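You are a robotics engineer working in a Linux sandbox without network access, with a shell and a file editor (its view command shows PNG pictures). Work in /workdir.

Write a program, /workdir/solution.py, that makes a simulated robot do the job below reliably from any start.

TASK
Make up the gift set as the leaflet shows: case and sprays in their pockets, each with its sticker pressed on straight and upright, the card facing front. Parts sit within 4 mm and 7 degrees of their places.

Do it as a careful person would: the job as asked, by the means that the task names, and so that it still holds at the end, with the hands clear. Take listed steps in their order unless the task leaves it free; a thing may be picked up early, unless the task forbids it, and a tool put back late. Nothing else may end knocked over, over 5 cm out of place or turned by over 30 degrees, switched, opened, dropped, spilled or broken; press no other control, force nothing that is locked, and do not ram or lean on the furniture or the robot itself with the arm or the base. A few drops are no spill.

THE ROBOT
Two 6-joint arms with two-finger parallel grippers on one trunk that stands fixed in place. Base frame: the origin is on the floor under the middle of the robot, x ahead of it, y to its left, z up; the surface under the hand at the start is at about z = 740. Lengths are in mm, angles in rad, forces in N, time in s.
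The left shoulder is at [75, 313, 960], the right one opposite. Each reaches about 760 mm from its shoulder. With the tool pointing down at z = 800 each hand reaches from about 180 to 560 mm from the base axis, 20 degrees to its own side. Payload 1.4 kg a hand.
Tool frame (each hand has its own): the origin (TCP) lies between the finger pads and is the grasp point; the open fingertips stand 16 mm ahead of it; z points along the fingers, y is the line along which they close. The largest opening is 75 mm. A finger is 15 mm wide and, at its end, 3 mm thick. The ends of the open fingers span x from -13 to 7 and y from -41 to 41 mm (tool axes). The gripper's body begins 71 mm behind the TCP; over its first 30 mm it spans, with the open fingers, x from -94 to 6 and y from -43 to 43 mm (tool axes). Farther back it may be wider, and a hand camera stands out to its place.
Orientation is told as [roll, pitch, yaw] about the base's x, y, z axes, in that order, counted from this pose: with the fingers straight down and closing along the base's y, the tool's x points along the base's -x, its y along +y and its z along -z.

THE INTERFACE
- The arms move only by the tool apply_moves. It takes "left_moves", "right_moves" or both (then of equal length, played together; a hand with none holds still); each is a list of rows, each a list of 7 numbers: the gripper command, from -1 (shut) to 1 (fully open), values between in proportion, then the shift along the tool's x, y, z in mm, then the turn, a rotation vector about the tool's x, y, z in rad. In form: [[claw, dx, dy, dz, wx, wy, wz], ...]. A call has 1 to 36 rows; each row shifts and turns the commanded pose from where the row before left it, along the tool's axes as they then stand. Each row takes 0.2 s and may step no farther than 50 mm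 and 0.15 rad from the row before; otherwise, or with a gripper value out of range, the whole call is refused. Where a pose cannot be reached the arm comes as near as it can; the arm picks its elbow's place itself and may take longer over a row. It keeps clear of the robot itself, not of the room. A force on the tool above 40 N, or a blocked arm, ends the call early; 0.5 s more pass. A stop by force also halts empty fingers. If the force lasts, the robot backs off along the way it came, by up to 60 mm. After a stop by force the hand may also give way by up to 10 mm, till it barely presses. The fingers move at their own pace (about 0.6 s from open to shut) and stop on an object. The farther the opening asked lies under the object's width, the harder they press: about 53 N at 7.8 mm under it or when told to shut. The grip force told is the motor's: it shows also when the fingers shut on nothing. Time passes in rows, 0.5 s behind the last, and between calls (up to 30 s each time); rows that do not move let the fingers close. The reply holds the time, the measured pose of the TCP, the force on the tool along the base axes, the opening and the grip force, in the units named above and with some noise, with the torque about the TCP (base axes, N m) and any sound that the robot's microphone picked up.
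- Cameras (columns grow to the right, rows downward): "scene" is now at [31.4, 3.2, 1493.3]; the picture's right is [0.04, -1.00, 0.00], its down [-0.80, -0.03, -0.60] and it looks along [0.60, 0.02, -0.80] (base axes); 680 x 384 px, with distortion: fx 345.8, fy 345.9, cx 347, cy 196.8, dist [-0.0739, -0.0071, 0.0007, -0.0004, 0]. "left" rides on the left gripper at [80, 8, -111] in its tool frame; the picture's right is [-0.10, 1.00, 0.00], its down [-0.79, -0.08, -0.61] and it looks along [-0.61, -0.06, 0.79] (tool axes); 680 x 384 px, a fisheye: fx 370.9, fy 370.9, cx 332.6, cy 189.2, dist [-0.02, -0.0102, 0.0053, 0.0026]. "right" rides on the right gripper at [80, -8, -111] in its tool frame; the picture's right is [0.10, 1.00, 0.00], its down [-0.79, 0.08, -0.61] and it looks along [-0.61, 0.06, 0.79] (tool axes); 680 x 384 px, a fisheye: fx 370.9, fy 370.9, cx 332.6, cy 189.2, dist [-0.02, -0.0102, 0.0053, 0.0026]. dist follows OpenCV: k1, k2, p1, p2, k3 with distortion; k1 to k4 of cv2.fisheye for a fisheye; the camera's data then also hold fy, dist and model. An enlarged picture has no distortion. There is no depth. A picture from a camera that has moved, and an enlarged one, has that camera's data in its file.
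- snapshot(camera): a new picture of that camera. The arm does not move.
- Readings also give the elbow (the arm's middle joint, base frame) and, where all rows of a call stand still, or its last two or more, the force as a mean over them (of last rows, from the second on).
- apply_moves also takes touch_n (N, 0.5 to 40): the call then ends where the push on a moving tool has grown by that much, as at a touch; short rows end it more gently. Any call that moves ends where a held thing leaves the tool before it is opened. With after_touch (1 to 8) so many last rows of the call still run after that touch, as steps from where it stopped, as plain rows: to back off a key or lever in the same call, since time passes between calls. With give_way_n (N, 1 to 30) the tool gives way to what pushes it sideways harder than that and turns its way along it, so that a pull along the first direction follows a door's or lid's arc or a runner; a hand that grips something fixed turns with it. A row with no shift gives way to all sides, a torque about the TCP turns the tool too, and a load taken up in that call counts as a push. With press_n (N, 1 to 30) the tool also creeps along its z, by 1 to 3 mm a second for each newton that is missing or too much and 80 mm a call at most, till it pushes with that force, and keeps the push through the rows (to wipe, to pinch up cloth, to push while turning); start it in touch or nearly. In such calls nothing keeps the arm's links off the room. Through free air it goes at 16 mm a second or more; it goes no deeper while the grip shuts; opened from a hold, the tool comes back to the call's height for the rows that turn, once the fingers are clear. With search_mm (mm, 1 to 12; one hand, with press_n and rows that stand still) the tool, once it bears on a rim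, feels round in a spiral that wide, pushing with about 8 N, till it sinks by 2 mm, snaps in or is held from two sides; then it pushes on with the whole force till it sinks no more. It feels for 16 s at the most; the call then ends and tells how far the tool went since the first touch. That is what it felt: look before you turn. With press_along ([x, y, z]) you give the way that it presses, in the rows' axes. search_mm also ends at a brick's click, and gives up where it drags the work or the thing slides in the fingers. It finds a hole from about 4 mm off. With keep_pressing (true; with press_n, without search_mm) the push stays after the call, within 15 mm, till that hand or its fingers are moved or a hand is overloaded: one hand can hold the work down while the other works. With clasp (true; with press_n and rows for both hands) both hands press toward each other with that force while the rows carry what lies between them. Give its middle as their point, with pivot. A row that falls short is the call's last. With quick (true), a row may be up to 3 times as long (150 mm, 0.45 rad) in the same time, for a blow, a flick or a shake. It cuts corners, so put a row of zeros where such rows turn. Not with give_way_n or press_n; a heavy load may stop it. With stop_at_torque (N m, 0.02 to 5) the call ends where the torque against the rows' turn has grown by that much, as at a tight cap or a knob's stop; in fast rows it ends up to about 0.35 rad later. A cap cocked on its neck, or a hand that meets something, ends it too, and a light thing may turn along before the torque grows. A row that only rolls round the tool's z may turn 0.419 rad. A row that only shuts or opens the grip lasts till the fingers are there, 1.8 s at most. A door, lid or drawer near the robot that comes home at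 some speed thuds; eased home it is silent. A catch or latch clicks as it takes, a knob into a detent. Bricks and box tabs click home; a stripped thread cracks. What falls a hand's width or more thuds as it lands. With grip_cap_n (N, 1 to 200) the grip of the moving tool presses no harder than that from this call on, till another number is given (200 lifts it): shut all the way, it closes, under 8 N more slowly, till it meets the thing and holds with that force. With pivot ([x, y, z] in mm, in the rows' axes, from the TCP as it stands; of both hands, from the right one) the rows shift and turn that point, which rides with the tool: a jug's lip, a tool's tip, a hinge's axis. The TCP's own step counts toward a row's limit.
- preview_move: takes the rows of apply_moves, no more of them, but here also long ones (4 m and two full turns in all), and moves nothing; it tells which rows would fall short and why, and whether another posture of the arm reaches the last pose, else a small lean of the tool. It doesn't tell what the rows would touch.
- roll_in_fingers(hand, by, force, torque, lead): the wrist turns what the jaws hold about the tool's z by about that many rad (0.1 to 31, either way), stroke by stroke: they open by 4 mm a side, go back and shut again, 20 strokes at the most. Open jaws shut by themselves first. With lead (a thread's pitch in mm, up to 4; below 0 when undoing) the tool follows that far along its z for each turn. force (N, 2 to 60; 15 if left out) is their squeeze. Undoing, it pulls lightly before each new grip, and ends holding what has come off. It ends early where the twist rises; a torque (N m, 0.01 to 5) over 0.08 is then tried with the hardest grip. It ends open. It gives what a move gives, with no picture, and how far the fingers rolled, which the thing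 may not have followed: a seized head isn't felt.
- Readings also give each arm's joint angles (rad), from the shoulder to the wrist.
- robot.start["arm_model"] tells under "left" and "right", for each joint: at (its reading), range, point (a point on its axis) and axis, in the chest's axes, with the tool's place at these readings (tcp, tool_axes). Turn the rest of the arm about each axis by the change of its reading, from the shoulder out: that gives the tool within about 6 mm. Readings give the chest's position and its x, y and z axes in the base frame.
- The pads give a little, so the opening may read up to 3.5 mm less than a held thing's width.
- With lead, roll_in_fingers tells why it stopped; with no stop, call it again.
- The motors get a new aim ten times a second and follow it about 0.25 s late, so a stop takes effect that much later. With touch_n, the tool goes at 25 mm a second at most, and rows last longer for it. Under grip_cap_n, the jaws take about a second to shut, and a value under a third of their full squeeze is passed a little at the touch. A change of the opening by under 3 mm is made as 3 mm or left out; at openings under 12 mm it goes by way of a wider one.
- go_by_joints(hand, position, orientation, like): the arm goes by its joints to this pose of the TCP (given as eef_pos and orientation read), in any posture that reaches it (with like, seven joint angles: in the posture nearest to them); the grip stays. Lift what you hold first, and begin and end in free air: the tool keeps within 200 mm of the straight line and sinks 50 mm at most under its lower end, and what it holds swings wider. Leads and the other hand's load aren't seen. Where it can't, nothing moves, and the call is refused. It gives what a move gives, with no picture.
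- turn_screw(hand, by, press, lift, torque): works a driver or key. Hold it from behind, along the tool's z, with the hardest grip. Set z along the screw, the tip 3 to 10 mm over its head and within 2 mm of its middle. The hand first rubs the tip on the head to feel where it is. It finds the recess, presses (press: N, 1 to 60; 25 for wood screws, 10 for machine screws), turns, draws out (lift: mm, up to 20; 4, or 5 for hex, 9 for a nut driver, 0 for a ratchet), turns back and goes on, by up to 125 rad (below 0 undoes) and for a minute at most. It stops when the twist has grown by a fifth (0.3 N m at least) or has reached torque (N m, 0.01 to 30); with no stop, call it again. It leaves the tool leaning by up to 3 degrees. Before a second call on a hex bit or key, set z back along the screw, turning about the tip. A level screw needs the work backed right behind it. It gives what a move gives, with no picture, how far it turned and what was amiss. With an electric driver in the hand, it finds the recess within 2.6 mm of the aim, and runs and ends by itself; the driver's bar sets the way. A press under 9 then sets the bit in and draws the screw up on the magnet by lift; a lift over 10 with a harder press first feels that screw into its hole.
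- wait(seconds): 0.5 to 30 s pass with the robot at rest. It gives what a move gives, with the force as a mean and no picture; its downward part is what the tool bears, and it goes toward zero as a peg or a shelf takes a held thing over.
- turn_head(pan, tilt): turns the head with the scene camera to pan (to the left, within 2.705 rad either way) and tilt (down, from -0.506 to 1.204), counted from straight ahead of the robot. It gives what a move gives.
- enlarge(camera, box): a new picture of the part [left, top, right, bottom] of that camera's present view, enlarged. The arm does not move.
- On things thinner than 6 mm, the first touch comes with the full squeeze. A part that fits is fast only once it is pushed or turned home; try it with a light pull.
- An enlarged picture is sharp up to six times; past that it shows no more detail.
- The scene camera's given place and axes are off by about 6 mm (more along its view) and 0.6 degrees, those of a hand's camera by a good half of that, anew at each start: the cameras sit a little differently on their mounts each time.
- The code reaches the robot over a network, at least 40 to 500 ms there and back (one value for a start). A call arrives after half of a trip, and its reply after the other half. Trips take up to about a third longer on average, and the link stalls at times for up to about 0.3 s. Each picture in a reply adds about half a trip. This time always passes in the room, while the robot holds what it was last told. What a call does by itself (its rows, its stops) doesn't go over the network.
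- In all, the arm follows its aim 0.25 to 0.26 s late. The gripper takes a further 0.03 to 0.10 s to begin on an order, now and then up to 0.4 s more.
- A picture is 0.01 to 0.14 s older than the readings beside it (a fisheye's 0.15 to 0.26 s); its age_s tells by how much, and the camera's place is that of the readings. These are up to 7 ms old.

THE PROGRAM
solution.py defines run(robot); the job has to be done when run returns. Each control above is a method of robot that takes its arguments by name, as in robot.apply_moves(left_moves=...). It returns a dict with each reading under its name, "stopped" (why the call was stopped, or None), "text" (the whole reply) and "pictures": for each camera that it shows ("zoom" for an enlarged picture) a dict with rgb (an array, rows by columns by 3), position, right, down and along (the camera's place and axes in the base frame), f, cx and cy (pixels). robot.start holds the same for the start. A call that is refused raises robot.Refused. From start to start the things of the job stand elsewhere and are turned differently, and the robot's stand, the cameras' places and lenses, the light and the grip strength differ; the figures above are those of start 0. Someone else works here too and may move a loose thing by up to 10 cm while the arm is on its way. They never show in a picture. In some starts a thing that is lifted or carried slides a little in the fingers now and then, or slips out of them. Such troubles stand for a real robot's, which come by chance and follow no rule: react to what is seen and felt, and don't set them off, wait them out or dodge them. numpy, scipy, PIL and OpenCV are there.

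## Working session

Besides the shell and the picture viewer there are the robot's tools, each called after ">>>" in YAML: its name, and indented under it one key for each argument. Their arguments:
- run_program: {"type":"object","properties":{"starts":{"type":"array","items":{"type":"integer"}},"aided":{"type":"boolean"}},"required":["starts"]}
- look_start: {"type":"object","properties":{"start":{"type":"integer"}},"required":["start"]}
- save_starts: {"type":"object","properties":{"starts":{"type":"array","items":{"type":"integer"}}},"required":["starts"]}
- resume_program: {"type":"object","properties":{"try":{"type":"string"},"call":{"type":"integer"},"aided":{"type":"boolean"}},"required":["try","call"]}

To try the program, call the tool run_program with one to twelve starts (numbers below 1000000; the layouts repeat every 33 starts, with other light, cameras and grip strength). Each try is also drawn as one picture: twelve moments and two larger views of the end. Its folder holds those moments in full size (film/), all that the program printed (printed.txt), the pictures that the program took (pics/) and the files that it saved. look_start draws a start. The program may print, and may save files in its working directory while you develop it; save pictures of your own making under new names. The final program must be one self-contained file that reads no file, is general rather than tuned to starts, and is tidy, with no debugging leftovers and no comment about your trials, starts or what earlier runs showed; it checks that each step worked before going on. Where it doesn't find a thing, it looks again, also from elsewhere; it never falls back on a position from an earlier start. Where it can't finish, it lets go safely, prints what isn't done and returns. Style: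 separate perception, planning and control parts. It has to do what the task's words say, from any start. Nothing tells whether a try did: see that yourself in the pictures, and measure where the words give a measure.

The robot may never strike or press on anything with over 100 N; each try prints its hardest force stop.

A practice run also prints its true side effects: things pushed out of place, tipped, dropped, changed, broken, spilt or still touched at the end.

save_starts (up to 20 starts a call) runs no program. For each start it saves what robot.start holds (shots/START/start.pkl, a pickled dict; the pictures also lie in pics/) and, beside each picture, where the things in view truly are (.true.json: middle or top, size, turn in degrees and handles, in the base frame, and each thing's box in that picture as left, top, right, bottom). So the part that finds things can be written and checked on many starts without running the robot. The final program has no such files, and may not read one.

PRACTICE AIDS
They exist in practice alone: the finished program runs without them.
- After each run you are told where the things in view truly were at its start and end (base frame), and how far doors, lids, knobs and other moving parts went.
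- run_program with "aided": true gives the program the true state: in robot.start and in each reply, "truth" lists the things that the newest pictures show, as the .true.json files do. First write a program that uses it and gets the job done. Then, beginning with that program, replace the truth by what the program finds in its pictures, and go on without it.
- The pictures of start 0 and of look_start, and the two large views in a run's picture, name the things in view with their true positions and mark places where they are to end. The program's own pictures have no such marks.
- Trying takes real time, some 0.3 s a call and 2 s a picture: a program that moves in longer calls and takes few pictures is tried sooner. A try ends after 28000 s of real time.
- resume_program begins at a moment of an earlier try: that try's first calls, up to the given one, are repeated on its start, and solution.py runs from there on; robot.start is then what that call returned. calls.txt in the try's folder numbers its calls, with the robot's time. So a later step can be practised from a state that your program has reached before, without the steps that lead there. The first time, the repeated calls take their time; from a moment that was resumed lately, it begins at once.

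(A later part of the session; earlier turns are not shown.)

```bash
cd /workdir; cat src/62_plan_sticker.py src/64_plan_card.py src/70_job.py
```

```text
# ---------------------------------------------------------------------------
# Planning: how to peel a sticker, lay it and press it on
# ---------------------------------------------------------------------------

PINCH_PITCH, LAYING_PITCH, LAID_SLOPE = rad(25), rad(20), rad(11)
BITE = 11.0
PRESSING_FORCE = 9.0


def tip_pose(position, axes):
    """The tool's pose with its fingertips at a position."""
    return make_pose(position, axes) @ make_pose([0, 0, -TIP])


def pinch_pose(position, pitch=PINCH_PITCH):
    """The tool reaching forward and a little down, with one finger above the other."""
    return tip_pose(position, axes_from(rotation(Y * pitch) @ X, -Z))


def peeling_path(sticker):
    """Tool poses in the sticker's frame that lift it off its liner, from the pinch on."""
    start, free = X * (BITE - sticker.size[0] / 2), sticker.size[0] - BITE
    return [pinch_pose(start + free * np.array([ahead, 0, up]))
            for ahead, up in [(0, 0), (0.03, 0.12), (0.09, 0.3), (0.2, 0.52), (0.37, 0.8), (0.54, 1.15), (0.54, 1.6)]]


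def offered_pose(sticker, height, slope=LAYING_PITCH):
    """A sticker's pose in the frame of its place when it slopes down to its far end, which is at a height."""
    end = X * sticker.size[0] / 2
    return make_pose(end + Z * height, rotation(Y * slope)) @ make_pose(-end)


def laying_pose(sticker, held):
    """The tool's pose in the frame of a sticker's place when the far end rests there and the sticker sags."""
    tool = offered_pose(sticker, 0) @ inverse(held)
    tip = transform(inverse(held), Z * TIP)
    return shifted(tool, transform(offered_pose(sticker, 0, LAID_SLOPE), tip) - transform(tool, Z * TIP))


def pinning_spot(sticker):
    """Where to pin a sticker down while its near end is still held."""
    return X * (sticker.size[0] / 2 - 6)


def pressing_spots(sticker):
    """Points all over a sticker, from its far end to its near end."""
    length, width = sticker.size
    lanes = [-3.5, 3.5] if width < 30 else [-14, 0, 14]
    places = np.linspace(length / 2 - 3, 3 - length / 2, int(length * len(lanes) / 7))
    return np.array([[x, lanes[i % len(lanes)], 0] for i, x in enumerate(places)])


def plan_press(arm, points, obstacles):
    """The most upright way for the shut fingers to press on some points.
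    Returns its lean and the tool's pose when they touch the origin."""
    tips = np.vstack([finger_sections(0, side)[0] for side in (-1, 1)])
    body = hand_points(0)[hand_points(0)[:, 2] < -10]
    for lean in (0, 10, 20, 27, 34, 41):
        for yaw, roll in [(90, 0), (75, 0), (75, 20), (90, 25), (50, 20), (25, 0)]:
            axes = hand_pose(np.zeros(3), -yaw * arm.sign, lean)[:3, :3] @ rotation(Z * rad(roll) * arm.sign)
            corners = tips @ axes.T
            tool = make_pose(-corners[corners[:, 2] < corners[:, 2].min() + 0.5].mean(0), axes)
            poses = [shifted(tool, point) for point in points]
            if strain(arm, poses + [shifted(poses[0], Z * 25)]) < 0.8 and obstacles.clearance(body, poses) > 8:
                return lean, tool
    return np.inf, None


# ---------------------------------------------------------------------------
# Planning: how to get the card out of its stand and into the box
# ---------------------------------------------------------------------------

CARD_BITE = 55.0
CARD_LIFT = 24.0

CardPlan = namedtuple("CardPlan", "tilt stopover grasp")
CardPlan.__doc__ = """How far the tool has to tilt to reach the card in its stand (degrees), the pose in which
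the card is stood for a change of grip, and the grasp in which it then goes into its slot."""


def card_grasp(lean=0.0, y=0.0):
    """The tool's pose in the card's frame when it pinches the card from above, leaning to the left."""
    return tip_pose([0, y, CARD_HEIGHT - CARD_BITE], axes_from(rotation(-X * rad(lean)) @ -Z, -X))


def fork_opening(tilt):
    return CARD_THICKNESS + CARD_BITE * np.sin(rad(tilt))


def fork_grasp(tilt):
    """The tool's pose in the card's frame when it is tilted and partly open, so that the near
    finger's tip touches the card's face and the far finger its upper edge."""
    axes = rotation(-Y * rad(tilt)) @ card_grasp()[:3, :3]
    return tip_pose(Z * (CARD_HEIGHT - CARD_BITE) - axes[:, 1] * fork_opening(tilt) / 2, axes)


def leaning_card(foot, tilt):
    """The card's pose, from where it was in its stand, when it rests on top of that and leans towards the robot."""
    return make_pose([foot, 0, BAR_TOP_Z - BAR_FLOOR_Z], rotation(-Y * rad(tilt)))


def entering_card(scene, slant, height):
    """The card's pose on the way into its slot, leaning towards the robot (degrees), its lower edge so high above the box."""
    middle = Z * SLOT_DEPTH / 2
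    return scene.slot() @ make_pose(middle, rotation(-Y * rad(slant))) @ make_pose(middle + Z * height)


def card_points():
    return fill([CARD_PIECES[0].corners])


def plan_stopover(arm, scene, grasp):
    """A free place within easy reach on which to stand the card."""
    obstacles = Obstacles(scene)
    for x in (-20, -55, 15, -150):
        for y in (270, 235, 305):
            spot = transform(scene.box, [x, y, 0])
            pose = flat_pose([*spot[:2], scene.ground(spot)], yaw_of(scene.box))
            tools = [pose @ card_grasp(), pose @ grasp]
            if (obstacles.clearance(card_points(), [shifted(pose, Z * 13)]) > 12 and obstacles.clearance(hand_points(10), tools) > 12
                    and strain(arm, [shifted(tool, Z * 40) for tool in tools]) < 0.5):
                return pose
    raise Trouble("there is no room to change the grip on the card")


def plan_slant(arm, scene, grasp):
    """The cost of taking the card into its slot in a grasp, and the slant that keeps the arm from being stretched."""
    return min(((slant / 6) ** 2 + strain(arm, [entering_card(scene, slant, height) @ grasp for height in (28, -SLOT_DEPTH)]), slant)
               for slant in range(9))


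def plan_card(arm, scene, reserve):
    """The least tilt that reaches the stand with some mm in reserve, and the most upright grasp that reaches the slot."""
    raised = shifted(upright(scene.card), [reserve, 0, CARD_LIFT + 6])
    tilt_cost, tilt = min((tilt / 8 + strain(arm, [raised @ fork_grasp(tilt)]), tilt) for tilt in range(14, 32))
    lean_cost, lean = min((lean / 30 + plan_slant(arm, scene, shifted(card_grasp(lean, 45), X * 4))[0], lean)
                          for lean in range(37, 56, 3))
    if not np.isfinite(tilt_cost + lean_cost):
        raise Trouble("the card or its slot is out of reach")
    return CardPlan(tilt, plan_stopover(arm, scene, card_grasp(lean, 45)), card_grasp(lean, 45))
# ---------------------------------------------------------------------------
# Control: the two hands at work
# ---------------------------------------------------------------------------

def attempt(action, recovery, tries):
    """Does something, and after a trouble recovers and does it again."""
    for left in reversed(range(tries)):
        try:
            return action()
        except Trouble:
            if not left:
                raise
            recovery()


class Workplace:
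    """The arms, the cameras and the scene, with the moves that all steps use."""

    def __init__(self, robot):
        self.left, self.right = Arm(robot, "left"), Arm(robot, "right")
        self.cameras = {arm: HandCamera(robot, arm) for arm in (self.left, self.right)}
        self.head = HeadCamera(robot)
        self.scene = Scene(self.head)

    def prepare(self):
        """Clears the view, finds the things and calibrates both hands on the box."""
        for arm, camera in self.cameras.items():
            arm.go_by_joints(arm.chain.solve(rest_pose(arm)))
            arm.grip(FULL_OPENING)
            if not camera.find_mount():
                arm.swing(shifted(rest_pose(arm), [60, -60 * arm.sign, -30]))
                camera.find_mount()
        self.find_box()
        for part in PARTS:
            self.scene.search_part(part, self.head)
        for sticker in STICKERS:
            self.scene.search_sticker(sticker, self.head)
        self.scene.search_card(self.head)
        for arm in self.cameras:
            self.calibrate(arm)
            self.rest(arm)

    def find_box(self):
        for pan, tilt in [(0.0, 0.95), (0.3, 0.85), (-0.3, 0.85), (0.0, 1.1)]:
            self.head.turn(pan, tilt)
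            if self.scene.find_box():
                return
        raise Trouble("the gift box was not found")

    def calibrate(self, arm):
        sightings = 0
        for x, y, z, yaw, pitch in [(-100, 55, 128, -20, 5), (-60, 35, 98, 0, 25), (-90, 0, 130, 25, 15), (-80, 60, 140, -50, 20)]:
            self.travel(arm, self.scene.box @ hand_pose([x, y * arm.sign, z], yaw * arm.sign, pitch))
            sightings += self.sight_box(arm)
            if sightings == 3:
                break
        if not sightings:
            raise Trouble(f"the {arm.side} hand's camera does not see the gift box")

    def sight_box(self, arm):
        return self.scene.sight_box(self.cameras[arm], self.look(self.cameras[arm], self.scene.box_outline(), 10))

    def watch_from_side(self, y=0.0):
        """Places the right hand so that its camera sees what the left one does over the box."""
        if self.right.miss(watching_pose(self.scene, y), (5, 5, 5)) > 5:
            self.travel(self.right, watching_pose(self.scene, y))
            self.right.grip(FULL_OPENING)
            self.sight_box(self.right)
            self.sight_box(self.right)

    def look(self, camera, points, margin=15.0):
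        """A picture in which the hands and the parts that are in the way are marked."""
        view = camera.look(points, margin)
        self.scene.hide_nearer(view, np.mean(points, 0))
        for arm in self.cameras:
            if self.cameras[arm] is not camera:
                for body in hand_bodies(arm.gap):
                    view.hide(transform(arm.pose, body))
        return view

    def side_view(self, points, margin=15.0):
        return self.look(self.cameras[self.right], points, margin)

    def survey(self):
        """Clears the head's view and sets its camera right by the box."""
        for arm in self.cameras:
            self.rest(arm)
        if not self.scene.align_head():
            self.find_box()

    def other(self, arm):
        return self.right if arm is self.left else self.left

    def travel(self, arm, goal, but=None, load=np.empty((0, 3)), speed=25.0):
        """Swings an arm to a pose on a clear way."""
        obstacles = Obstacles(self.scene, but).with_hand(self.other(arm).pose, self.other(arm).gap)
        for pose in plan_route(arm, goal, obstacles, load):
            arm.swing(pose, speed)

    def rest(self, arm):
        if norm(arm.pose[:3, 3] - rest_pose(arm)[:3, 3]) > 30:
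            self.travel(arm, rest_pose(arm))

    def back_off(self, arm, distance=45.0):
        """Draws a hand back along its fingers."""
        arm.move(arm.pose @ make_pose([0, 0, -distance]))

    def draw_back(self):
        """Draws both hands away from the work."""
        for arm in (self.right, self.left):
            if norm(arm.pose[:3, 3] - rest_pose(arm)[:3, 3]) > 30:
                self.back_off(arm, 30)

    def search(self, search, what, viewpoints):
        """Runs a search with the head's camera, and then with a hand's from several places."""
        for arm in self.cameras:
            self.rest(arm)
        if search(self.head):
            return
        for x, y in viewpoints:
            arm = self.left if y >= 0 else self.right
            middle = transform(self.scene.box, [x, y, 0])
            self.rest(self.other(arm))
            self.travel(arm, hand_pose([min(middle[0] - 40, 450), middle[1], 930], 0, 15))
            if search(self.cameras[arm], middle + cuboid((-130, -130, 0), (130, 130, 0))):
                return
        raise Trouble(f"the {what} was not found")


class PartStep:
    """Puts a part into its pocket with the left hand."""

    def __init__(self, workplace, part):
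        self.workplace, self.part = workplace, part
        self.scene, self.arm = workplace.scene, workplace.left
        self.camera = workplace.cameras[self.arm]
        self.aim = f"the {part.name} in its pocket"
        self.held = self.origin = None

    @property
    def place(self):
        return self.scene.places[self.part.name]

    def do(self):
        trouble = Trouble(f"the {self.part.name} does not go into its pocket")
        for _ in range(8):
            if self.part.name not in self.scene.places:
                self.workplace.search(partial(self.scene.search_part, self.part), self.part.name,
                                      [(0, 280), (0, 0), (0, 420), (-150, 200)])
            if self.scene.is_seated(self.part):
                return
            try:
                self.workplace.watch_from_side(self.part.pocket)
                transfer = self.approach()
                self.pick(transfer)
                self.put(transfer.goal)
                self.check(transfer)
            except Trouble as error:
                trouble = error
                self.recover()
        if not self.scene.is_seated(self.part):
            raise trouble

    def is_done(self):
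        return self.scene.confirm_seated(self.part)

    def give_up(self):
        if self.held is not None:
            self.recover()

    def refit(self):
        """Looks at the lying part again. Returns whether it is where it was thought to be."""
        before = self.place
        views = [self.camera.look(self.scene.outline(self.part), 12)]
        if self.scene.over_box(before):
            views.append(self.workplace.side_view(self.scene.outline(self.part)))
        if not self.scene.accept(self.part, self.scene.fit_part(self.part, views, before)):
            area = before[:3, 3] + cuboid((-150, -150, 0), (150, 150, 0))
            if not self.scene.search_part(self.part, self.camera, area):
                raise Trouble(f"the {self.part.name} is no longer where it was")
        twist = difference(self.place, before)
        return norm(twist[:3]) < 12 and norm(twist[3:]) < rad(8)

    def approach(self):
        """Brings the open fingers around the part, following it if it is moved. Returns the plan."""
        for _ in range(4):
            transfer = plan_transfer(self.arm, self.scene, self.part)
            self.workplace.travel(self.arm, self.place @ transfer.grasp @ HOVER)
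            self.arm.grip(transfer.opening)
            if not self.refit():
                continue
            self.arm.move(self.place @ transfer.grasp @ CLOSE_BY)
            if self.refit():
                self.arm.move(self.place @ transfer.grasp, 8.0)
                if self.arm.settle(self.place @ transfer.grasp, (2.5, 2.0, 1.5), 4) or \
                        self.arm.miss(self.place @ transfer.grasp, (4.0, 3.0, 3.0)) < 1.5:
                    return transfer
            self.workplace.back_off(self.arm)
        raise Trouble(f"the fingers do not get around the {self.part.name}")

    def is_gripped(self):
        return abs(self.arm.gap - self.part.size[1] + 1) < 4

    def pick(self, transfer):
        self.arm.grip(0)
        if not self.is_gripped():
            raise Trouble(f"the fingers missed the {self.part.name}")
        self.origin = self.arm.pose
        self.held = inverse(transfer.grasp)
        self.held[[0, 2], 3] = (inverse(self.arm.pose) @ self.place)[[0, 2], 3]
        del self.scene.places[self.part.name]
        self.arm.move(shifted(self.arm.pose, [0, 0, 40]), 8.0)
        self.look_at_load()

    def look_at_load(self, with_box=False):
        """Finds how the part sits in the fingers now, and, over the box, how the hand stands."""
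        outline = self.scene.outline(self.part, self.arm.pose @ self.held)
        views = [self.camera.look(outline, 45 if with_box else 15)]
        if with_box:
            if not (self.scene.sight_box(self.camera, views[0], outline) or self.workplace.sight_box(self.workplace.right)):
                raise Trouble("the gift box is no longer where it was")
            views.append(self.workplace.side_view(outline))
        for shift, turn in [(3.0, 4.0), (10.0, 15.0)]:
            freedom = freedom_of((shift, 0.7, shift), (0.7, turn, 0.7), self.arm.pose[:3, :3])
            fit = fit_outline(views, self.part.pieces, self.arm.pose @ self.held, freedom)
            if trusted(fit, 0.5) and self.is_gripped():
                self.held = inverse(self.arm.pose) @ fit.pose
                return
        raise Trouble(f"the {self.part.name} is not seen in the fingers")

    def tool_for(self, goal, height):
        return shifted(goal, [0, 0, height]) @ inverse(self.held)

    def put(self, goal):
        """Sets the part down, and lets go once it is all the way down."""
        in_box = self.scene.ground(goal[:3, 3]) == BOX_Z
        rim = self.part.depth if in_box else 0.0
        load = transform(self.held, part_points(self.part))
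        self.workplace.travel(self.arm, self.tool_for(goal, rim + 28), self.part, load, 18.0)
        for _ in range(4):
            self.look_at_load(in_box)
            self.arm.move(self.tool_for(goal, rim + 8), 8.0)
            self.look_at_load(in_box)
            if in_box:
                self.arm.move(self.tool_for(goal, rim + 4), 5.0)
                self.arm.settle(self.tool_for(goal, rim + 4), (1.0, 1.0, 3.0))
            self.arm.move(self.tool_for(goal, -4), 4.0)
            if self.arm.pose[2, 3] - self.tool_for(goal, 0)[2, 3] < 3.5:
                self.scene.places[self.part.name] = goal
                self.let_go()
                return
            self.arm.move(self.tool_for(goal, rim + 20), 8.0)
        raise Trouble(f"the {self.part.name} does not go down")

    def let_go(self):
        self.arm.grip(self.part.size[1] + 12)
        self.held = None
        self.workplace.back_off(self.arm, 30)

    def check(self, transfer):
        """Looks at the part where it was put."""
        self.arm.move(transfer.goal @ transfer.grasp @ HOVER)
        self.arm.grip(FULL_OPENING)
        if self.scene.is_seated(self.part):
            self.workplace.sight_box(self.arm)
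        self.refit()
        if self.part is CASE and self.scene.is_seated(CASE):
            self.scene.orient_case(self.workplace.side_view(self.scene.outline(CASE)))

    def recover(self):
        """Takes a part that is still held back to where it came from, frees the hand and looks around."""
        with suppress(Trouble):
            self.workplace.back_off(self.workplace.right, 50)
        if self.held is not None and self.is_gripped():
            load = transform(self.held, part_points(self.part))
            self.arm.move(shifted(self.arm.pose, [0, 0, 20]))
            self.workplace.travel(self.arm, shifted(self.origin, [0, 0, 40]), self.part, load, 18.0)
            self.arm.move(self.origin, 5.0)
        self.let_go()
        self.scene.places.pop(self.part.name, None)
        self.workplace.survey()
```

```bash
cd /workdir; cat src/75_sticker.py src/78_card.py src/90_run.py; cat exp_full.py
```

```text
class StickerStep:
    """Peels a sticker and lays it on its part with the right hand, pins it with the left, and presses it on."""

    def __init__(self, workplace, sticker):
        self.workplace, self.sticker, self.scene = workplace, sticker, workplace.scene
        self.arm, self.helper = workplace.right, workplace.left
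        self.aim = f"the {sticker.name} on the {sticker.part.name}"
        self.length = sticker.size[0]
        self.held = self.goal = self.pin = None

    def do(self):
        attempt(self.fetch, self.workplace.draw_back, 4)
        attempt(self.line_up, self.lift, 3)
        attempt(self.release, self.unpin, 2)
        attempt(self.press, self.workplace.draw_back, 2)
        self.workplace.survey()
        if not self.is_done():
            raise Trouble(f"the {self.sticker.name} is not straight on the {self.sticker.part.name}")

    def is_done(self):
        if not self.scene.confirm_seated(self.sticker.part):
            return False
        corners = transform(self.scene.sticker_place(self.sticker), self.sticker.pieces[0].corners)
        off = self.scene.fit_laid_sticker(self.sticker, [self.workplace.head.look(corners, 20)])
        return off is not None and norm(off[:2]) < 4 and abs(off[5]) < rad(7)

    def give_up(self):
        if self.held is not None:
            self.arm.grip(12)
        self.workplace.draw_back()

    def fetch(self):
        self.workplace.survey()
        self.plan()
        search = partial(self.scene.search_sticker, self.sticker)
        if self.held is None:
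            self.workplace.search(search, self.sticker.name, [(30, -260), (30, -360)])
        if self.held is None or search(self.workplace.head):
            self.peel()
        self.bring()

    def plan(self):
        part = self.sticker.part
        if not self.scene.confirm_seated(part):
            raise Trouble(f"the {part.name} is not in its pocket")
        self.goal = self.scene.sticker_place(self.sticker)
        held = inverse(pinch_pose(X * (BITE - self.length / 2), 0.0))
        obstacles = Obstacles(self.scene, part).with_hand(self.goal @ laying_pose(self.sticker, held), 10)
        self.pin = plan_press(self.helper, [self.pinning_spot()], obstacles)[1]
        if self.pin is None:
            raise Trouble(f"the left hand does not reach the {part.name}")

    def hovering(self, height):
        return self.goal @ offered_pose(self.sticker, height) @ inverse(self.held)

    def pinning_spot(self):
        return transform(self.goal, pinning_spot(self.sticker))

    def peel(self):
        """Pinches the end that stands out over the peel block, and lifts the sticker off."""
        place, camera = self.scene.places[self.sticker.name], self.workplace.cameras[self.arm]
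        path = [place @ pose for pose in peeling_path(self.sticker)]
        self.workplace.travel(self.arm, shifted(path[0], [-45, 0, 25]))
        self.arm.grip(20)
        for pose in (shifted(path[0], [-22, 0, 2]), shifted(path[0], [-8, 0, 0]), path[0]):
            view = camera.look(transform(place, self.sticker.pieces[0].corners), 15)
            if not camera.fit_landmark(view, self.sticker.pieces, place):
                raise Trouble(f"the {self.sticker.name} is no longer where it was")
            self.arm.move(pose, 7.0)
        self.arm.settle(path[0], (1.5, 1.5, 1.5), 4)
        self.arm.grip(0)
        tip = transform(inverse(place) @ self.arm.pose, Z * TIP)
        self.held = inverse(pinch_pose([*tip[:2], 0], 0.0))
        self.arm.move(path[-1], 4.0, by_way_of=path[1:-1])

    def bring(self):
        """Holds the sticker above its place, with the left hand's camera on it."""
        self.workplace.travel(self.arm, self.hovering(30), load=transform(self.held, self.sticker.pieces[0].corners), speed=20.0)
        sighted = self.workplace.sight_box(self.arm)
        self.workplace.travel(self.helper, shifted(self.pin, self.pinning_spot() - X * 12) @ make_pose([-8, 0, -80]))
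        self.helper.grip(0)
        if not (self.workplace.sight_box(self.helper) or sighted):
            raise Trouble("the gift box is no longer where it was")
        self.look_at_load()

    def fit(self, pose, hinge):
        """The sticker's pose as the head and the left hand see it. It may slope otherwise about a hinge."""
        corners = transform(pose, self.sticker.pieces[0].corners)
        views = [self.workplace.look(camera, corners) for camera in (self.workplace.head, self.workplace.cameras[self.helper])]
        for spread in (1.0, 3.0):
            freedom = [*freedom_of((2 * spread, 2 * spread, 1), (1, 0, 3 * spread), pose[:3, :3]),
                       turn_about(pose[:3, 1] * rad(3 * spread), hinge, pose[:3, 3])]
            fit = fit_outline(views, self.sticker.pieces, pose, freedom, 1.0)
            if trusted(fit, 0.5):
                return fit.pose
        raise Trouble(f"the {self.sticker.name} is not seen in the fingers")

    def look_at_load(self):
        """Finds how the sticker stands in the fingers."""
        found = self.fit(self.arm.pose @ self.held, transform(self.arm.pose, Z * TIP))
        self.held = inverse(self.arm.pose) @ found

    def line_up(self):
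        """Rests the sticker's far end on its part, and slides it right there."""
        for height in (12, 4):
            self.arm.move(self.hovering(height), 6.0)
            self.look_at_load()
        aim = self.goal @ laying_pose(self.sticker, self.held)
        laid = self.goal @ offered_pose(self.sticker, 0, LAID_SLOPE)
        self.arm.move(aim, 3.0)
        for tolerance in (1.0, 1.2, 1.4, 1.7, 2.0, 2.5):
            self.arm.settle(aim, (0.7, 0.7, 1.5), 4)
            off = difference(self.fit(laid, transform(self.goal, X * self.length / 2)), laid) * [1, 1, 0, 0, 0, 1]
            if norm(off[:2]) < tolerance and abs(off[5]) < rad(2 * tolerance):
                return
            here = make_pose([*self.arm.pose[:2, 3], aim[2, 3]], self.arm.pose[:3, :3])
            aim = displaced(shifted(here, -off[:3]), -turn_about(off[3:], laid[:3, 3], here[:3, 3]))
        raise Trouble(f"the {self.sticker.name} does not come to its place")

    def lift(self):
        self.arm.move(shifted(self.arm.pose, Z * 15), 3.0)

    def dab(self, arm, tool, point):
        """Presses on a point, and stays there. Returns whether the fingers met it."""
        height = max(arm.pose[2, 3], tool[2, 3] + point[2] + 7)
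        way = [make_pose([*pose[:2, 3], height], tool[:3, :3]) for pose in (arm.pose, shifted(tool, point))]
        arm.push(shifted(tool, point - Z), -Z * PRESSING_FORCE, way)
        return arm.miss(shifted(tool, point), (7.0, 7.0, 5.0), 4.0) < 1

    def release(self):
        """Pins the sticker's far end down and draws the right fingers off it."""
        spot = self.pinning_spot()
        self.helper.move(shifted(self.pin, spot + Z * 12), 10.0)
        self.helper.settle(shifted(self.pin, spot + Z * 12), (2.0, 2.0, 4.0), 3)
        self.dab(self.helper, self.pin, spot)
        self.arm.grip(6)
        tip = transform(inverse(self.goal) @ self.arm.pose, Z * TIP)
        self.arm.move(self.goal @ pinch_pose(tip + [-30, 0, 2]), 3.0)
        clear = self.goal @ pinch_pose(tip + [-42, -45, 12])
        self.arm.move(self.scene.box @ pinch_pose([-80, -230, 100], rad(45)), 20.0, by_way_of=[clear])
        self.held = None
        self.unpin()

    def unpin(self):
        self.helper.move(shifted(self.helper.pose, Z * 25), 7.0)

    def press(self):
        """Presses the sticker on all over, with the hand that can do it more upright."""
        spots = transform(self.goal, pressing_spots(self.sticker))
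        plans = {arm: plan_press(arm, spots[[0, 1, -2, -1]], Obstacles(self.scene, self.sticker.part))
                 for arm in (self.helper, self.arm)}
        arm = min(plans, key=lambda arm: plans[arm][0])
        tool = plans[arm][1]
        self.workplace.rest(self.workplace.other(arm))
        self.workplace.travel(arm, shifted(tool, spots[0] + Z * 45))
        self.workplace.sight_box(arm)
        arm.grip(0)
        arm.move(shifted(tool, spots[0] + Z * 8))
        missed = sum(not (self.dab(arm, tool, spot) or self.dab(arm, tool, spot)) for spot in spots)
        arm.move(shifted(arm.pose, Z * 30), 8.0)
        if missed > 1:
            raise Trouble(f"the {self.sticker.name} is not pressed on all over")


class CardStep:
    """Takes the card out of its stand with the left hand, changes the grip, and sets it into the slot of the box."""

    def __init__(self, workplace):
        self.workplace, self.scene, self.arm = workplace, workplace.scene, workplace.left
        self.camera = workplace.cameras[self.arm]
        self.aim = "the card in its slot"
        self.plan = self.place = self.held = None
        self.reserve = self.slant = 0

    def do(self):
        attempt(self.fetch, self.let_go, 4)
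        attempt(self.change_grip, self.lift, 2)
        attempt(self.insert, self.lift, 5)
        self.let_go()
        self.scene.card = self.scene.slot()
        self.workplace.rest(self.arm)
        if not self.is_done():
            raise Trouble("the card does not sit in its slot")

    def is_done(self):
        corners = transform(self.scene.slot(), CARD_PIECES[0].corners)
        return self.scene.card_is_in_slot(self.workplace.head.look(corners, 20))

    def give_up(self):
        if self.held is not None:
            for action in (self.lift, self.stand):
                with suppress(Trouble):
                    action()
        self.let_go()

    def fetch(self):
        self.workplace.survey()
        self.workplace.search(self.scene.search_card, "card", [(30, 290), (30, 200)])
        self.plan, self.place = plan_card(self.arm, self.scene, self.reserve), self.scene.card
        self.reserve += 7
        self.workplace.watch_from_side()
        self.approach()
        for push in (1.5, 1.8, 2.1, 2.5, 2.9, 3.4):
            self.draw_out(push)
            foot = self.slide_clear()
            if foot > 1.5:
                return self.take_up(foot)
        raise Trouble("the card does not come out of its stand")

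    def stand_view(self):
        return self.workplace.look(self.workplace.head, transform(self.scene.card, CARD_PIECES[0].corners), 25)

    def fork_pose(self, shift=(0, 0, 0)):
        return shifted(upright(self.place) @ fork_grasp(self.plan.tilt), shift)

    def approach(self):
        """Brings the open fingers over the card's upper edge."""
        self.workplace.travel(self.arm, self.fork_pose([-25, 0, CARD_BITE + 20]))
        self.arm.grip(fork_opening(self.plan.tilt) + 24)
        self.refit()
        self.arm.move(self.fork_pose([-8, 0, CARD_BITE - 10]), 6.0)
        self.refit()

    def refit(self):
        self.place = self.scene.refit_card(self.workplace.look(self.camera, transform(self.place, CARD_TOP), 30), self.place)

    def draw_out(self, push):
        """The stand is too far away to hold the fingers square to the card, and a squeeze would jam it
        in there. So they stay a little open, and a light push forward (N) wedges the card between them.
        As it comes free, it steps onto the top of its stand and stays upright between the fingers."""
        opening = fork_opening(self.plan.tilt)
        self.arm.grip(opening + 24)
        self.arm.move(self.fork_pose(), 6.0)
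        if not self.arm.settle(self.fork_pose(), (2.0, 5.0, 2.5), 4) and self.arm.miss(self.fork_pose(), (4.0, 8.0, 9.0), 3.0) > 1:
            raise Trouble("the fingers do not get around the card")
        self.arm.grip(opening, 10.0)
        lead = self.arm.lead_for(X * push, self.arm.joints, transform(self.place, Z * 8))
        with suppress(Trouble):
            self.arm.move(self.fork_pose(), 4.0, lead)
            self.arm.move(self.fork_pose(Z * CARD_LIFT), 10.0, lead)

    def slide_clear(self):
        """Slides a card that stands at the very edge of the slot a little farther. Returns how far behind it it stands."""
        for _ in range(4):
            foot = self.scene.card_foot(self.stand_view())
            if not 1.5 < foot < 5.0:
                break
            self.arm.move(shifted(self.arm.pose, X * (7.0 - foot)), 2.0)
        return foot

    def take_up(self, foot):
        """Leans the card towards the robot till it lies in the fingers' plane, and pinches it."""
        tool = upright(self.place) @ leaning_card(foot, self.plan.tilt - 4) @ card_grasp()
        self.arm.move(tool, 4.0, by_way_of=[shifted(self.arm.pose, -X * 14)])
        if self.scene.card_is_in_stand(self.stand_view()):
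            raise Trouble("the card has slid back into its stand")
        self.pinch()
        self.held, self.scene.card = inverse(card_grasp()), None
        self.arm.move(shifted(tool, [-45, 0, 35]), 6.0, by_way_of=[shifted(tool, [-8, 0, 25])])
        self.look_at_load([self.workplace.head], 3.0)

    def pinch(self):
        with suppress(Trouble):
            self.arm.grip(0, 12.0)
        if self.arm.gap > 6:
            raise Trouble("the fingers do not close on the card")
        self.arm.grip(0)

    def look_at_load(self, cameras, doubt=1.0):
        """Finds how the card hangs in the fingers."""
        pose, tip = self.arm.pose @ self.held, transform(self.arm.pose, Z * TIP)
        views = [self.workplace.look(camera, transform(pose, CARD_PIECES[0].corners), 20) for camera in cameras]
        for spread, least_support in [(doubt, 0.85), (3 * doubt, 0.6)]:
            across = 1.8 * spread if len(views) > 1 else 2.5
            freedom = [*freedom_of((across, 2 * spread, 2 * spread), (0, 0, min(spread, 2)), pose[:3, :3]),
                       turn_about(pose[:3, 0] * rad(spread), tip, pose[:3, 3]),
                       turn_about(pose[:3, 1] * rad(min(spread, 2)), tip, pose[:3, 3])]
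            fit = fit_outline(views, CARD_PIECES, pose, freedom)
            if trusted(fit, least_support):
                self.held = inverse(self.arm.pose) @ fit.pose
                return
        raise Trouble("the card is not seen in the fingers")

    def carry(self, tool):
        self.workplace.travel(self.arm, tool, load=transform(self.held, card_points()), speed=15.0)

    def stand(self):
        """Stands the card on its lower edge at the stopover."""
        tool = self.plan.stopover @ inverse(self.held)
        self.carry(shifted(tool, Z * 30))
        self.arm.move(tool, 5.0)

    def change_grip(self):
        """Lets the standing card loose between the fingers, and slides them to where they hold it for its slot."""
        self.stand()
        self.arm.grip(13)
        tool = self.plan.stopover @ self.plan.grasp
        self.arm.move(tool, 6.0)
        self.pinch()
        self.held = inverse(self.arm.pose) @ self.plan.stopover
        self.arm.move(shifted(tool, Z * 40), 8.0)
        self.look_at_load([self.workplace.head], 3.0)

    def tool_for(self, height):
        """The tool's pose with the card's lower edge so high above the top of the box."""
        return entering_card(self.scene, self.slant, height) @ inverse(self.held)

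    def choose_slant(self):
        self.slant = plan_slant(self.arm, self.scene, inverse(self.held))[1]

    def insert(self):
        cameras = [self.workplace.head, self.workplace.cameras[self.workplace.right]]
        if not (self.workplace.sight_box(self.workplace.right) or self.scene.find_box()):
            raise Trouble("the gift box is no longer where it was")
        self.choose_slant()
        self.carry(self.tool_for(30))
        self.look_at_load(cameras)
        self.choose_slant()
        for height in (14, 6):
            self.arm.move(self.tool_for(height), 5.0)
            self.look_at_load(cameras)
        self.arm.settle(self.tool_for(4), (1.0, 1.0, 2.0), 6)
        for depth in (10, min(SLOT_DEPTH, SLOT_PLAY / rad(self.slant + 0.1))):
            self.arm.move(self.tool_for(-depth - 2), 2.5)
            if self.arm.pose[2, 3] - self.tool_for(-depth)[2, 3] > 5:
                raise Trouble("the card does not go into its slot")

    def lift(self):
        self.arm.move(shifted(self.arm.pose, [-8, 0, 30]), 3.0, by_way_of=[shifted(self.arm.pose, [-1.5, 0, 15])])

    def let_go(self):
        self.arm.grip(34)
        self.held = None
        self.arm.move(shifted(self.arm.pose, [-5, 0, CARD_BITE + 8]), 6.0)


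# ---------------------------------------------------------------------------
# The job
# ---------------------------------------------------------------------------

def carry_out(step):
    """Does a step. If that fails, says why and frees the hands."""
    try:
        step.do()
    except Trouble as trouble:
        print(f"Gave up on '{step.aim}': {trouble}.")
        with suppress(Trouble):
            step.give_up()


def run(robot):
    workplace = Workplace(robot)
    steps = [*(PartStep(workplace, part) for part in PARTS),
             *(StickerStep(workplace, sticker) for sticker in STICKERS),
             CardStep(workplace)]
    try:
        workplace.prepare()
        for step in steps:
            carry_out(step)
        workplace.survey()
        steps = [step for step in steps if not step.is_done()]
    except Trouble as trouble:
        print(f"Stopped: {trouble}.")
    for step in steps:
        print(f"Not done: {step.aim}.")
    if not steps:
        print("The gift set is made up.")
def final_truth():
    T=Dev.robot.truth
    if not T: return
    B=shifted(tpose('gift box')[0],[0,0,12]);out=[]
    for p,k in zip(PARTS,('mask case','blue pocket','pink pocket')):
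        P,tilt=tpose(k);P=inverse(B)@P;out.append('%s %s y%.0f t%s'%(k[:4],(P[:3,3]-[POCKET_X,p.pocket,p.size[2]/2-p.depth]).round(0),np.degrees(yaw_of(P)),tilt))
        s=[s for s in STICKERS if s.part is p][0];S,tilt=tpose(s.name);S=inverse(B)@S
        out.append('%s %s y%.0f t%s'%(s.name[:3],(S[:3,3]-[POCKET_X+s.middle,p.pocket,p.size[2]-p.depth]).round(0),np.degrees(yaw_of(S)),tilt))
    C,tilt=tpose('card');C=inverse(B)@C;out.append('card %s y%.0f t%s'%((C[:3,3]-[SLOT_X,0,42]).round(0),np.degrees(yaw_of(C)),tilt))
    log('FINAL',' | '.join(out).replace('.',''))
_co=carry_out
def carry_out(step):
    checkpoint(step.aim.split()[1]+('_st' if 'sticker' in step.aim else ''),step.workplace);_co(step)
_run=run
def run(robot):
    _run(Spy(robot));final_truth()
```

```bash
cd /workdir; cat dev.py | cut -c1-220; cat build.sh; cat lg.sh; python -m pyflakes --version; python -m flake8 --version; python -m pycodestyle --version; python --version; awk 'length>120{print FILENAME": "FNR": "length}' src/*.py | wc -l
```

```text
# ---- dev hooks (not part of the final program)
import pickle,os,time,sys
np.set_printoptions(precision=2,suppress=True,linewidth=200)
class Dev: n=0;calls=0;t=0;robot=None;tag=''
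def log(*a):
    with open('log.txt','a') as f: print('[%d %.0fs]'%(Dev.calls,Dev.t),*a,file=f)
def fmt(T): return '%s rpy%s'%(T[:3,3].round(1),np.degrees(Rotation.from_matrix(T[:3,:3]).as_euler('xyz')).round(1))
def tw(e): return '%s %sdeg'%(e[:3].round(1),np.degrees(e[3:]).round(1))
class Spy:
    def __init__(s,r): s._r=r;s.start=r.start;s.Refused=r.Refused;Dev.robot=s;s.truth={}
    def __getattr__(s,k):
        def f(**kw):
            Dev.calls+=1;r=getattr(s._r,k)(**kw);Dev.t=r.get('time_s',Dev.t);s.last=r
            for t in r.get('truth') or []: s.truth[t['name']]=t
            if r.get('stopped'): log('STOPPED',k,r['stopped'])
            extra=[l for l in r['text'].split('\n') if not l.startswith(('left_','right_','chest','head pan','time_s')) and 'joints allow' not in l and 'times; it has' not in l and l!='taken']
            if extra: log('TEXT',extra)
            return r
        return f
_vi=View.__init__
def _view_init(s,p,pose,gains=None):
    _vi(s,p,pose,gains);Dev.n+=1;s.n=Dev.n
    cv2.imwrite('v%03d.png'%Dev.n,np.asarray(p['rgb'])[...,::-1])
    
    pickle.dump(dict(f=p['f'],cx=p['cx'],cy=p['cy'],pose=pose,gains=gains,truth=dict(Dev.robot.truth)),open('v%03d.pkl'%Dev.n,'wb'))
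View.__init__=_view_init
_fo=fit_outline
def fit_outline(views,pieces,pose,freedom,spacing=2.0,floor=-np.inf):
    F=_fo(views,pieces,pose,freedom,spacing,floor);Dev.k=getattr(Dev,'k',0)+1
    if sys._getframe(2).f_code.co_name=='<genexpr>': Dev.k-=1;return F
    log(' fit',Dev.k,sys._getframe(1).f_code.co_name,'v',[v.n for v in views],'sup %.2f seen %.2f'%(F.support,F.seen),'d',tw(difference(F.pose,pose)),'->',fmt(F.pose))
    pickle.dump(dict(views=[(v.n,v.pose,v.hidden) for v in views],pieces=[(p.corners,getattr(p.test,'__name__',''),p.solid) for p in pieces],pose=pose,freedom=freedom,spacing=spacing,floor=floor,fit=tuple(F)),open('f%03d
    return F
class _P(pickle.Pickler):
    def persistent_id(s,o):
        for i,t in enumerate(PARTS+STICKERS):
            if o is t: return 'T:%d'%i
        return 'robot' if isinstance(o,Spy) else ('G:'+o.__name__ if (isinstance(o,type) or callable(o)) and getattr(o,'__name__',None) in globals() and globals()[o.__name__] is o and getattr(o,'__module__','')==__name__
class _U(pickle.Unpickler):
    def persistent_load(s,i): return Dev.robot if i=='robot' else (PARTS+STICKERS)[int(i[2:])] if i[0]=='T' else globals()[i[2:]]
def checkpoint(name,obj):
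    _P(open('cp_%s.pkl'%name,'wb')).dump((Dev.calls,obj));log('CHECKPOINT',name,'call',Dev.calls)
def restore(run,name):
    Dev.calls,obj=_U(open('/workdir/runs/%s/cp_%s.pkl'%(run,name),'rb')).load();return obj
_move=Arm.move
def _move2(s,pose,speed=12.0,extra=0.0,by_way_of=()):
    p0=s.pose;r=_move(s,pose,speed,extra,by_way_of);by=sys._getframe(1).f_code.co_name
    with open('moves.txt','a') as f: print(Dev.calls,s.side[0],by,'to',pose[:3,3].round(1),'len %.1f'%norm(pose[:3,3]-p0[:3,3]),'err',tw(difference(s.pose,pose)),'F',s.force,'gap',s.gap,file=f)
    return r
Arm.move=_move2

_ti=Trouble.__init__
def _t_init(s,*a): _ti(s,*a);sys._getframe(1).f_code.co_name!='do' and log('TROUBLE',*a)
Trouble.__init__=_t_init
def tpose(name):
    t=[v for k,v in Dev.robot.truth.items() if name in k]
    if not t: return np.eye(4),0
    t=t[0];return flat_pose(t['centre'],rad(t['yaw']+90))@make_pose([0,7.5*('spray' in t['name']),0]),t['tilt']
def vs(W,name,pose):
    """believed pose against truth, both in the box frame"""
    if not Dev.robot.truth: return ''
    B=tpose('gift box')[0] if any('gift box' in k for k in Dev.robot.truth) else make_pose([500,265+tpose('navy')[0][1,3],760])
    T,tilt=tpose(name);T=inverse(shifted(B,[0,0,12]))@T;P=inverse(W.scene.box)@pose
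    return 'TRUE %s yaw %.0f tilt %s | believed %s'%(T[:3,3].round(1),np.degrees(yaw_of(T)),tilt,fmt(P))
def trace(cls,name,after=None):
    f=getattr(cls,name)
    def g(s,*a,**k):
        log('>',cls.__name__,name);r=f(s,*a,**k)
        if after: log('  ',name,after(s,r))
        return r
    setattr(cls,name,g)
_key=lambda s:s.part.name.split()[0]+(' mask' if s.part is CASE else ' pocket')
trace(PartStep,'refit',lambda s,r:vs(s,_key(s),s.place))
trace(PartStep,'look_at_load',lambda s,r:vs(s,_key(s),s.arm.pose@s.held)+' held '+fmt(s.held))
trace(PartStep,'approach',lambda s,r:fmt(r.grasp)+' goal '+fmt(r.goal))
for n in('put','let_go','recover'): trace(PartStep,n)
def vsk(s,pose): return vs(s,s.sticker.name,pose)+' part '+vs(s,s.sticker.part.name.split()[0]+(' mask' if s.sticker.part is CASE else ' pocket'),s.scene.places[s.sticker.part.name]).split('|')[0]
trace(StickerStep,'fit',lambda s,r:vsk(s,r)+' goal '+fmt(inverse(s.scene.box)@s.goal))
_fls=Scene.fit_laid_sticker
def _fls2(s,st,views):
    r=_fls(s,st,views);T,tilt=tpose(st.name);P=tpose(st.part.name.split()[0]+(' mask' if st.part is CASE else ' pocket'))[0]
    log('   LAID',st.name,'off',r is not None and tw(r),'TRUE off',(inverse(P)@T)[:3,3].round(1)-[st.middle,0,st.part.size[2]/2],'yaw %.0f tilt'%np.degrees(yaw_of(inverse(P)@T)),tilt);return r
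Scene.fit_laid_sticker=_fls2
for n in('plan','peel','bring','line_up','release','press'): trace(StickerStep,n)
_play=Arm.play
def _play2(s,path,extra=0.0):
    j0=s.joints;_play(s,path,extra);e=difference(s.read_pose,s.chain.pose(path[-1]))
    if norm(e[:3])>20 or norm(e[3:])>.06:
        log('SHORT',s.side,tw(e),'from',j0,'to',path[-1],'got',s.joints,'rows',len(path))
Arm.play=_play2
Arm.adrift=False
_send=Arm.send
def _send2(s,commands,**o):
    _send(s,commands,**o);r=Dev.robot.last
    with open('stiff.pkl','ab') as f: pickle.dump((s.side,s.command,s.joints,r[s.side+'_ft_force'],r[s.side+'_ft_torque'],sys._getframe(3).f_code.co_name),f)
Arm.send=_send2

def tcard(s):
    t=[v for k,v in Dev.robot.truth.items() if 'card' in k]
    return 'CARD true %s yaw %s tilt %s'%(t[0]['centre'],t[0]['yaw']+90,t[0]['tilt']) if t else ''
def bcard(s,P): 
    off=s.scene.box[:3,3]-[500,round((s.scene.box[1,3]-8)/50)*50+5,772]
    return ' bel %s %s'%((transform(P,Z*61)-off).round(1),fmt(P).split('rpy')[1])
trace(CardStep,'look_at_load',lambda s,r:tcard(s)+bcard(s,s.arm.pose@s.held)+' slant %d el %.2f'%(s.slant,s.arm.joints[2])+' tip in card '+str(transform(inverse(s.held),Z*TIP).round(1)))
for n in('approach','draw_out','take_up','change_grip','insert','lift','let_go'): trace(CardStep,n)
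_cr=Scene.card_foot
def _cr2(s,v): r=_cr(s,v);log('RAISED',r,tcard(s));return r
Scene.card_foot=_cr2
_pc=plan_card
def plan_card(a,s,r):
    p=_pc(a,s,r);log('PLAN tilt',p.tilt,'lean %.0f'%np.degrees(np.arccos(-p.grasp[2,2])),'stop',(inverse(s.box)@p.stopover)[:3,3].round());return p
_dab=StickerStep.dab
def _dab2(s,arm,tool,point):
    r=_dab(s,arm,tool,point)
    with open('dabs.txt','a') as f: print(Dev.calls,s.sticker.name[:4],arm.side[0],r,tw(difference(arm.pose,shifted(tool,point))),'F',arm.force,'j',arm.joints,file=f)
    return r
StickerStep.dab=_dab2
cd /workdir; cat src/*.py dev.py exp.py > solution.py; python3 -m py_compile solution.py
# lg.sh RUN pattern
grep -E "$2" runs/$1*/log.txt | sed 's/^runs\/[0-9]*_start//; s/\/log.txt//; s/  */ /g; s/\[ /[/g' | cut -c1-${3:-170}
Python 3.13.15
22
python3.13: No module named pyflakes
python3.13: No module named flake8
python3.13: No module named pycodestyle
```

```bash
cd /workdir; sh lg.sh 069 'TROUBLE' 160 | head -30
```

```text
42:[379 833s] TROUBLE the left arm was stopped: stopped in row 3 (left hand): the held thing left the tool; the commanded pose is now the measured one
42:[415 899s] TROUBLE the card does not go into its slot
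43:[404 806s] TROUBLE the card has slid back into its stand
```

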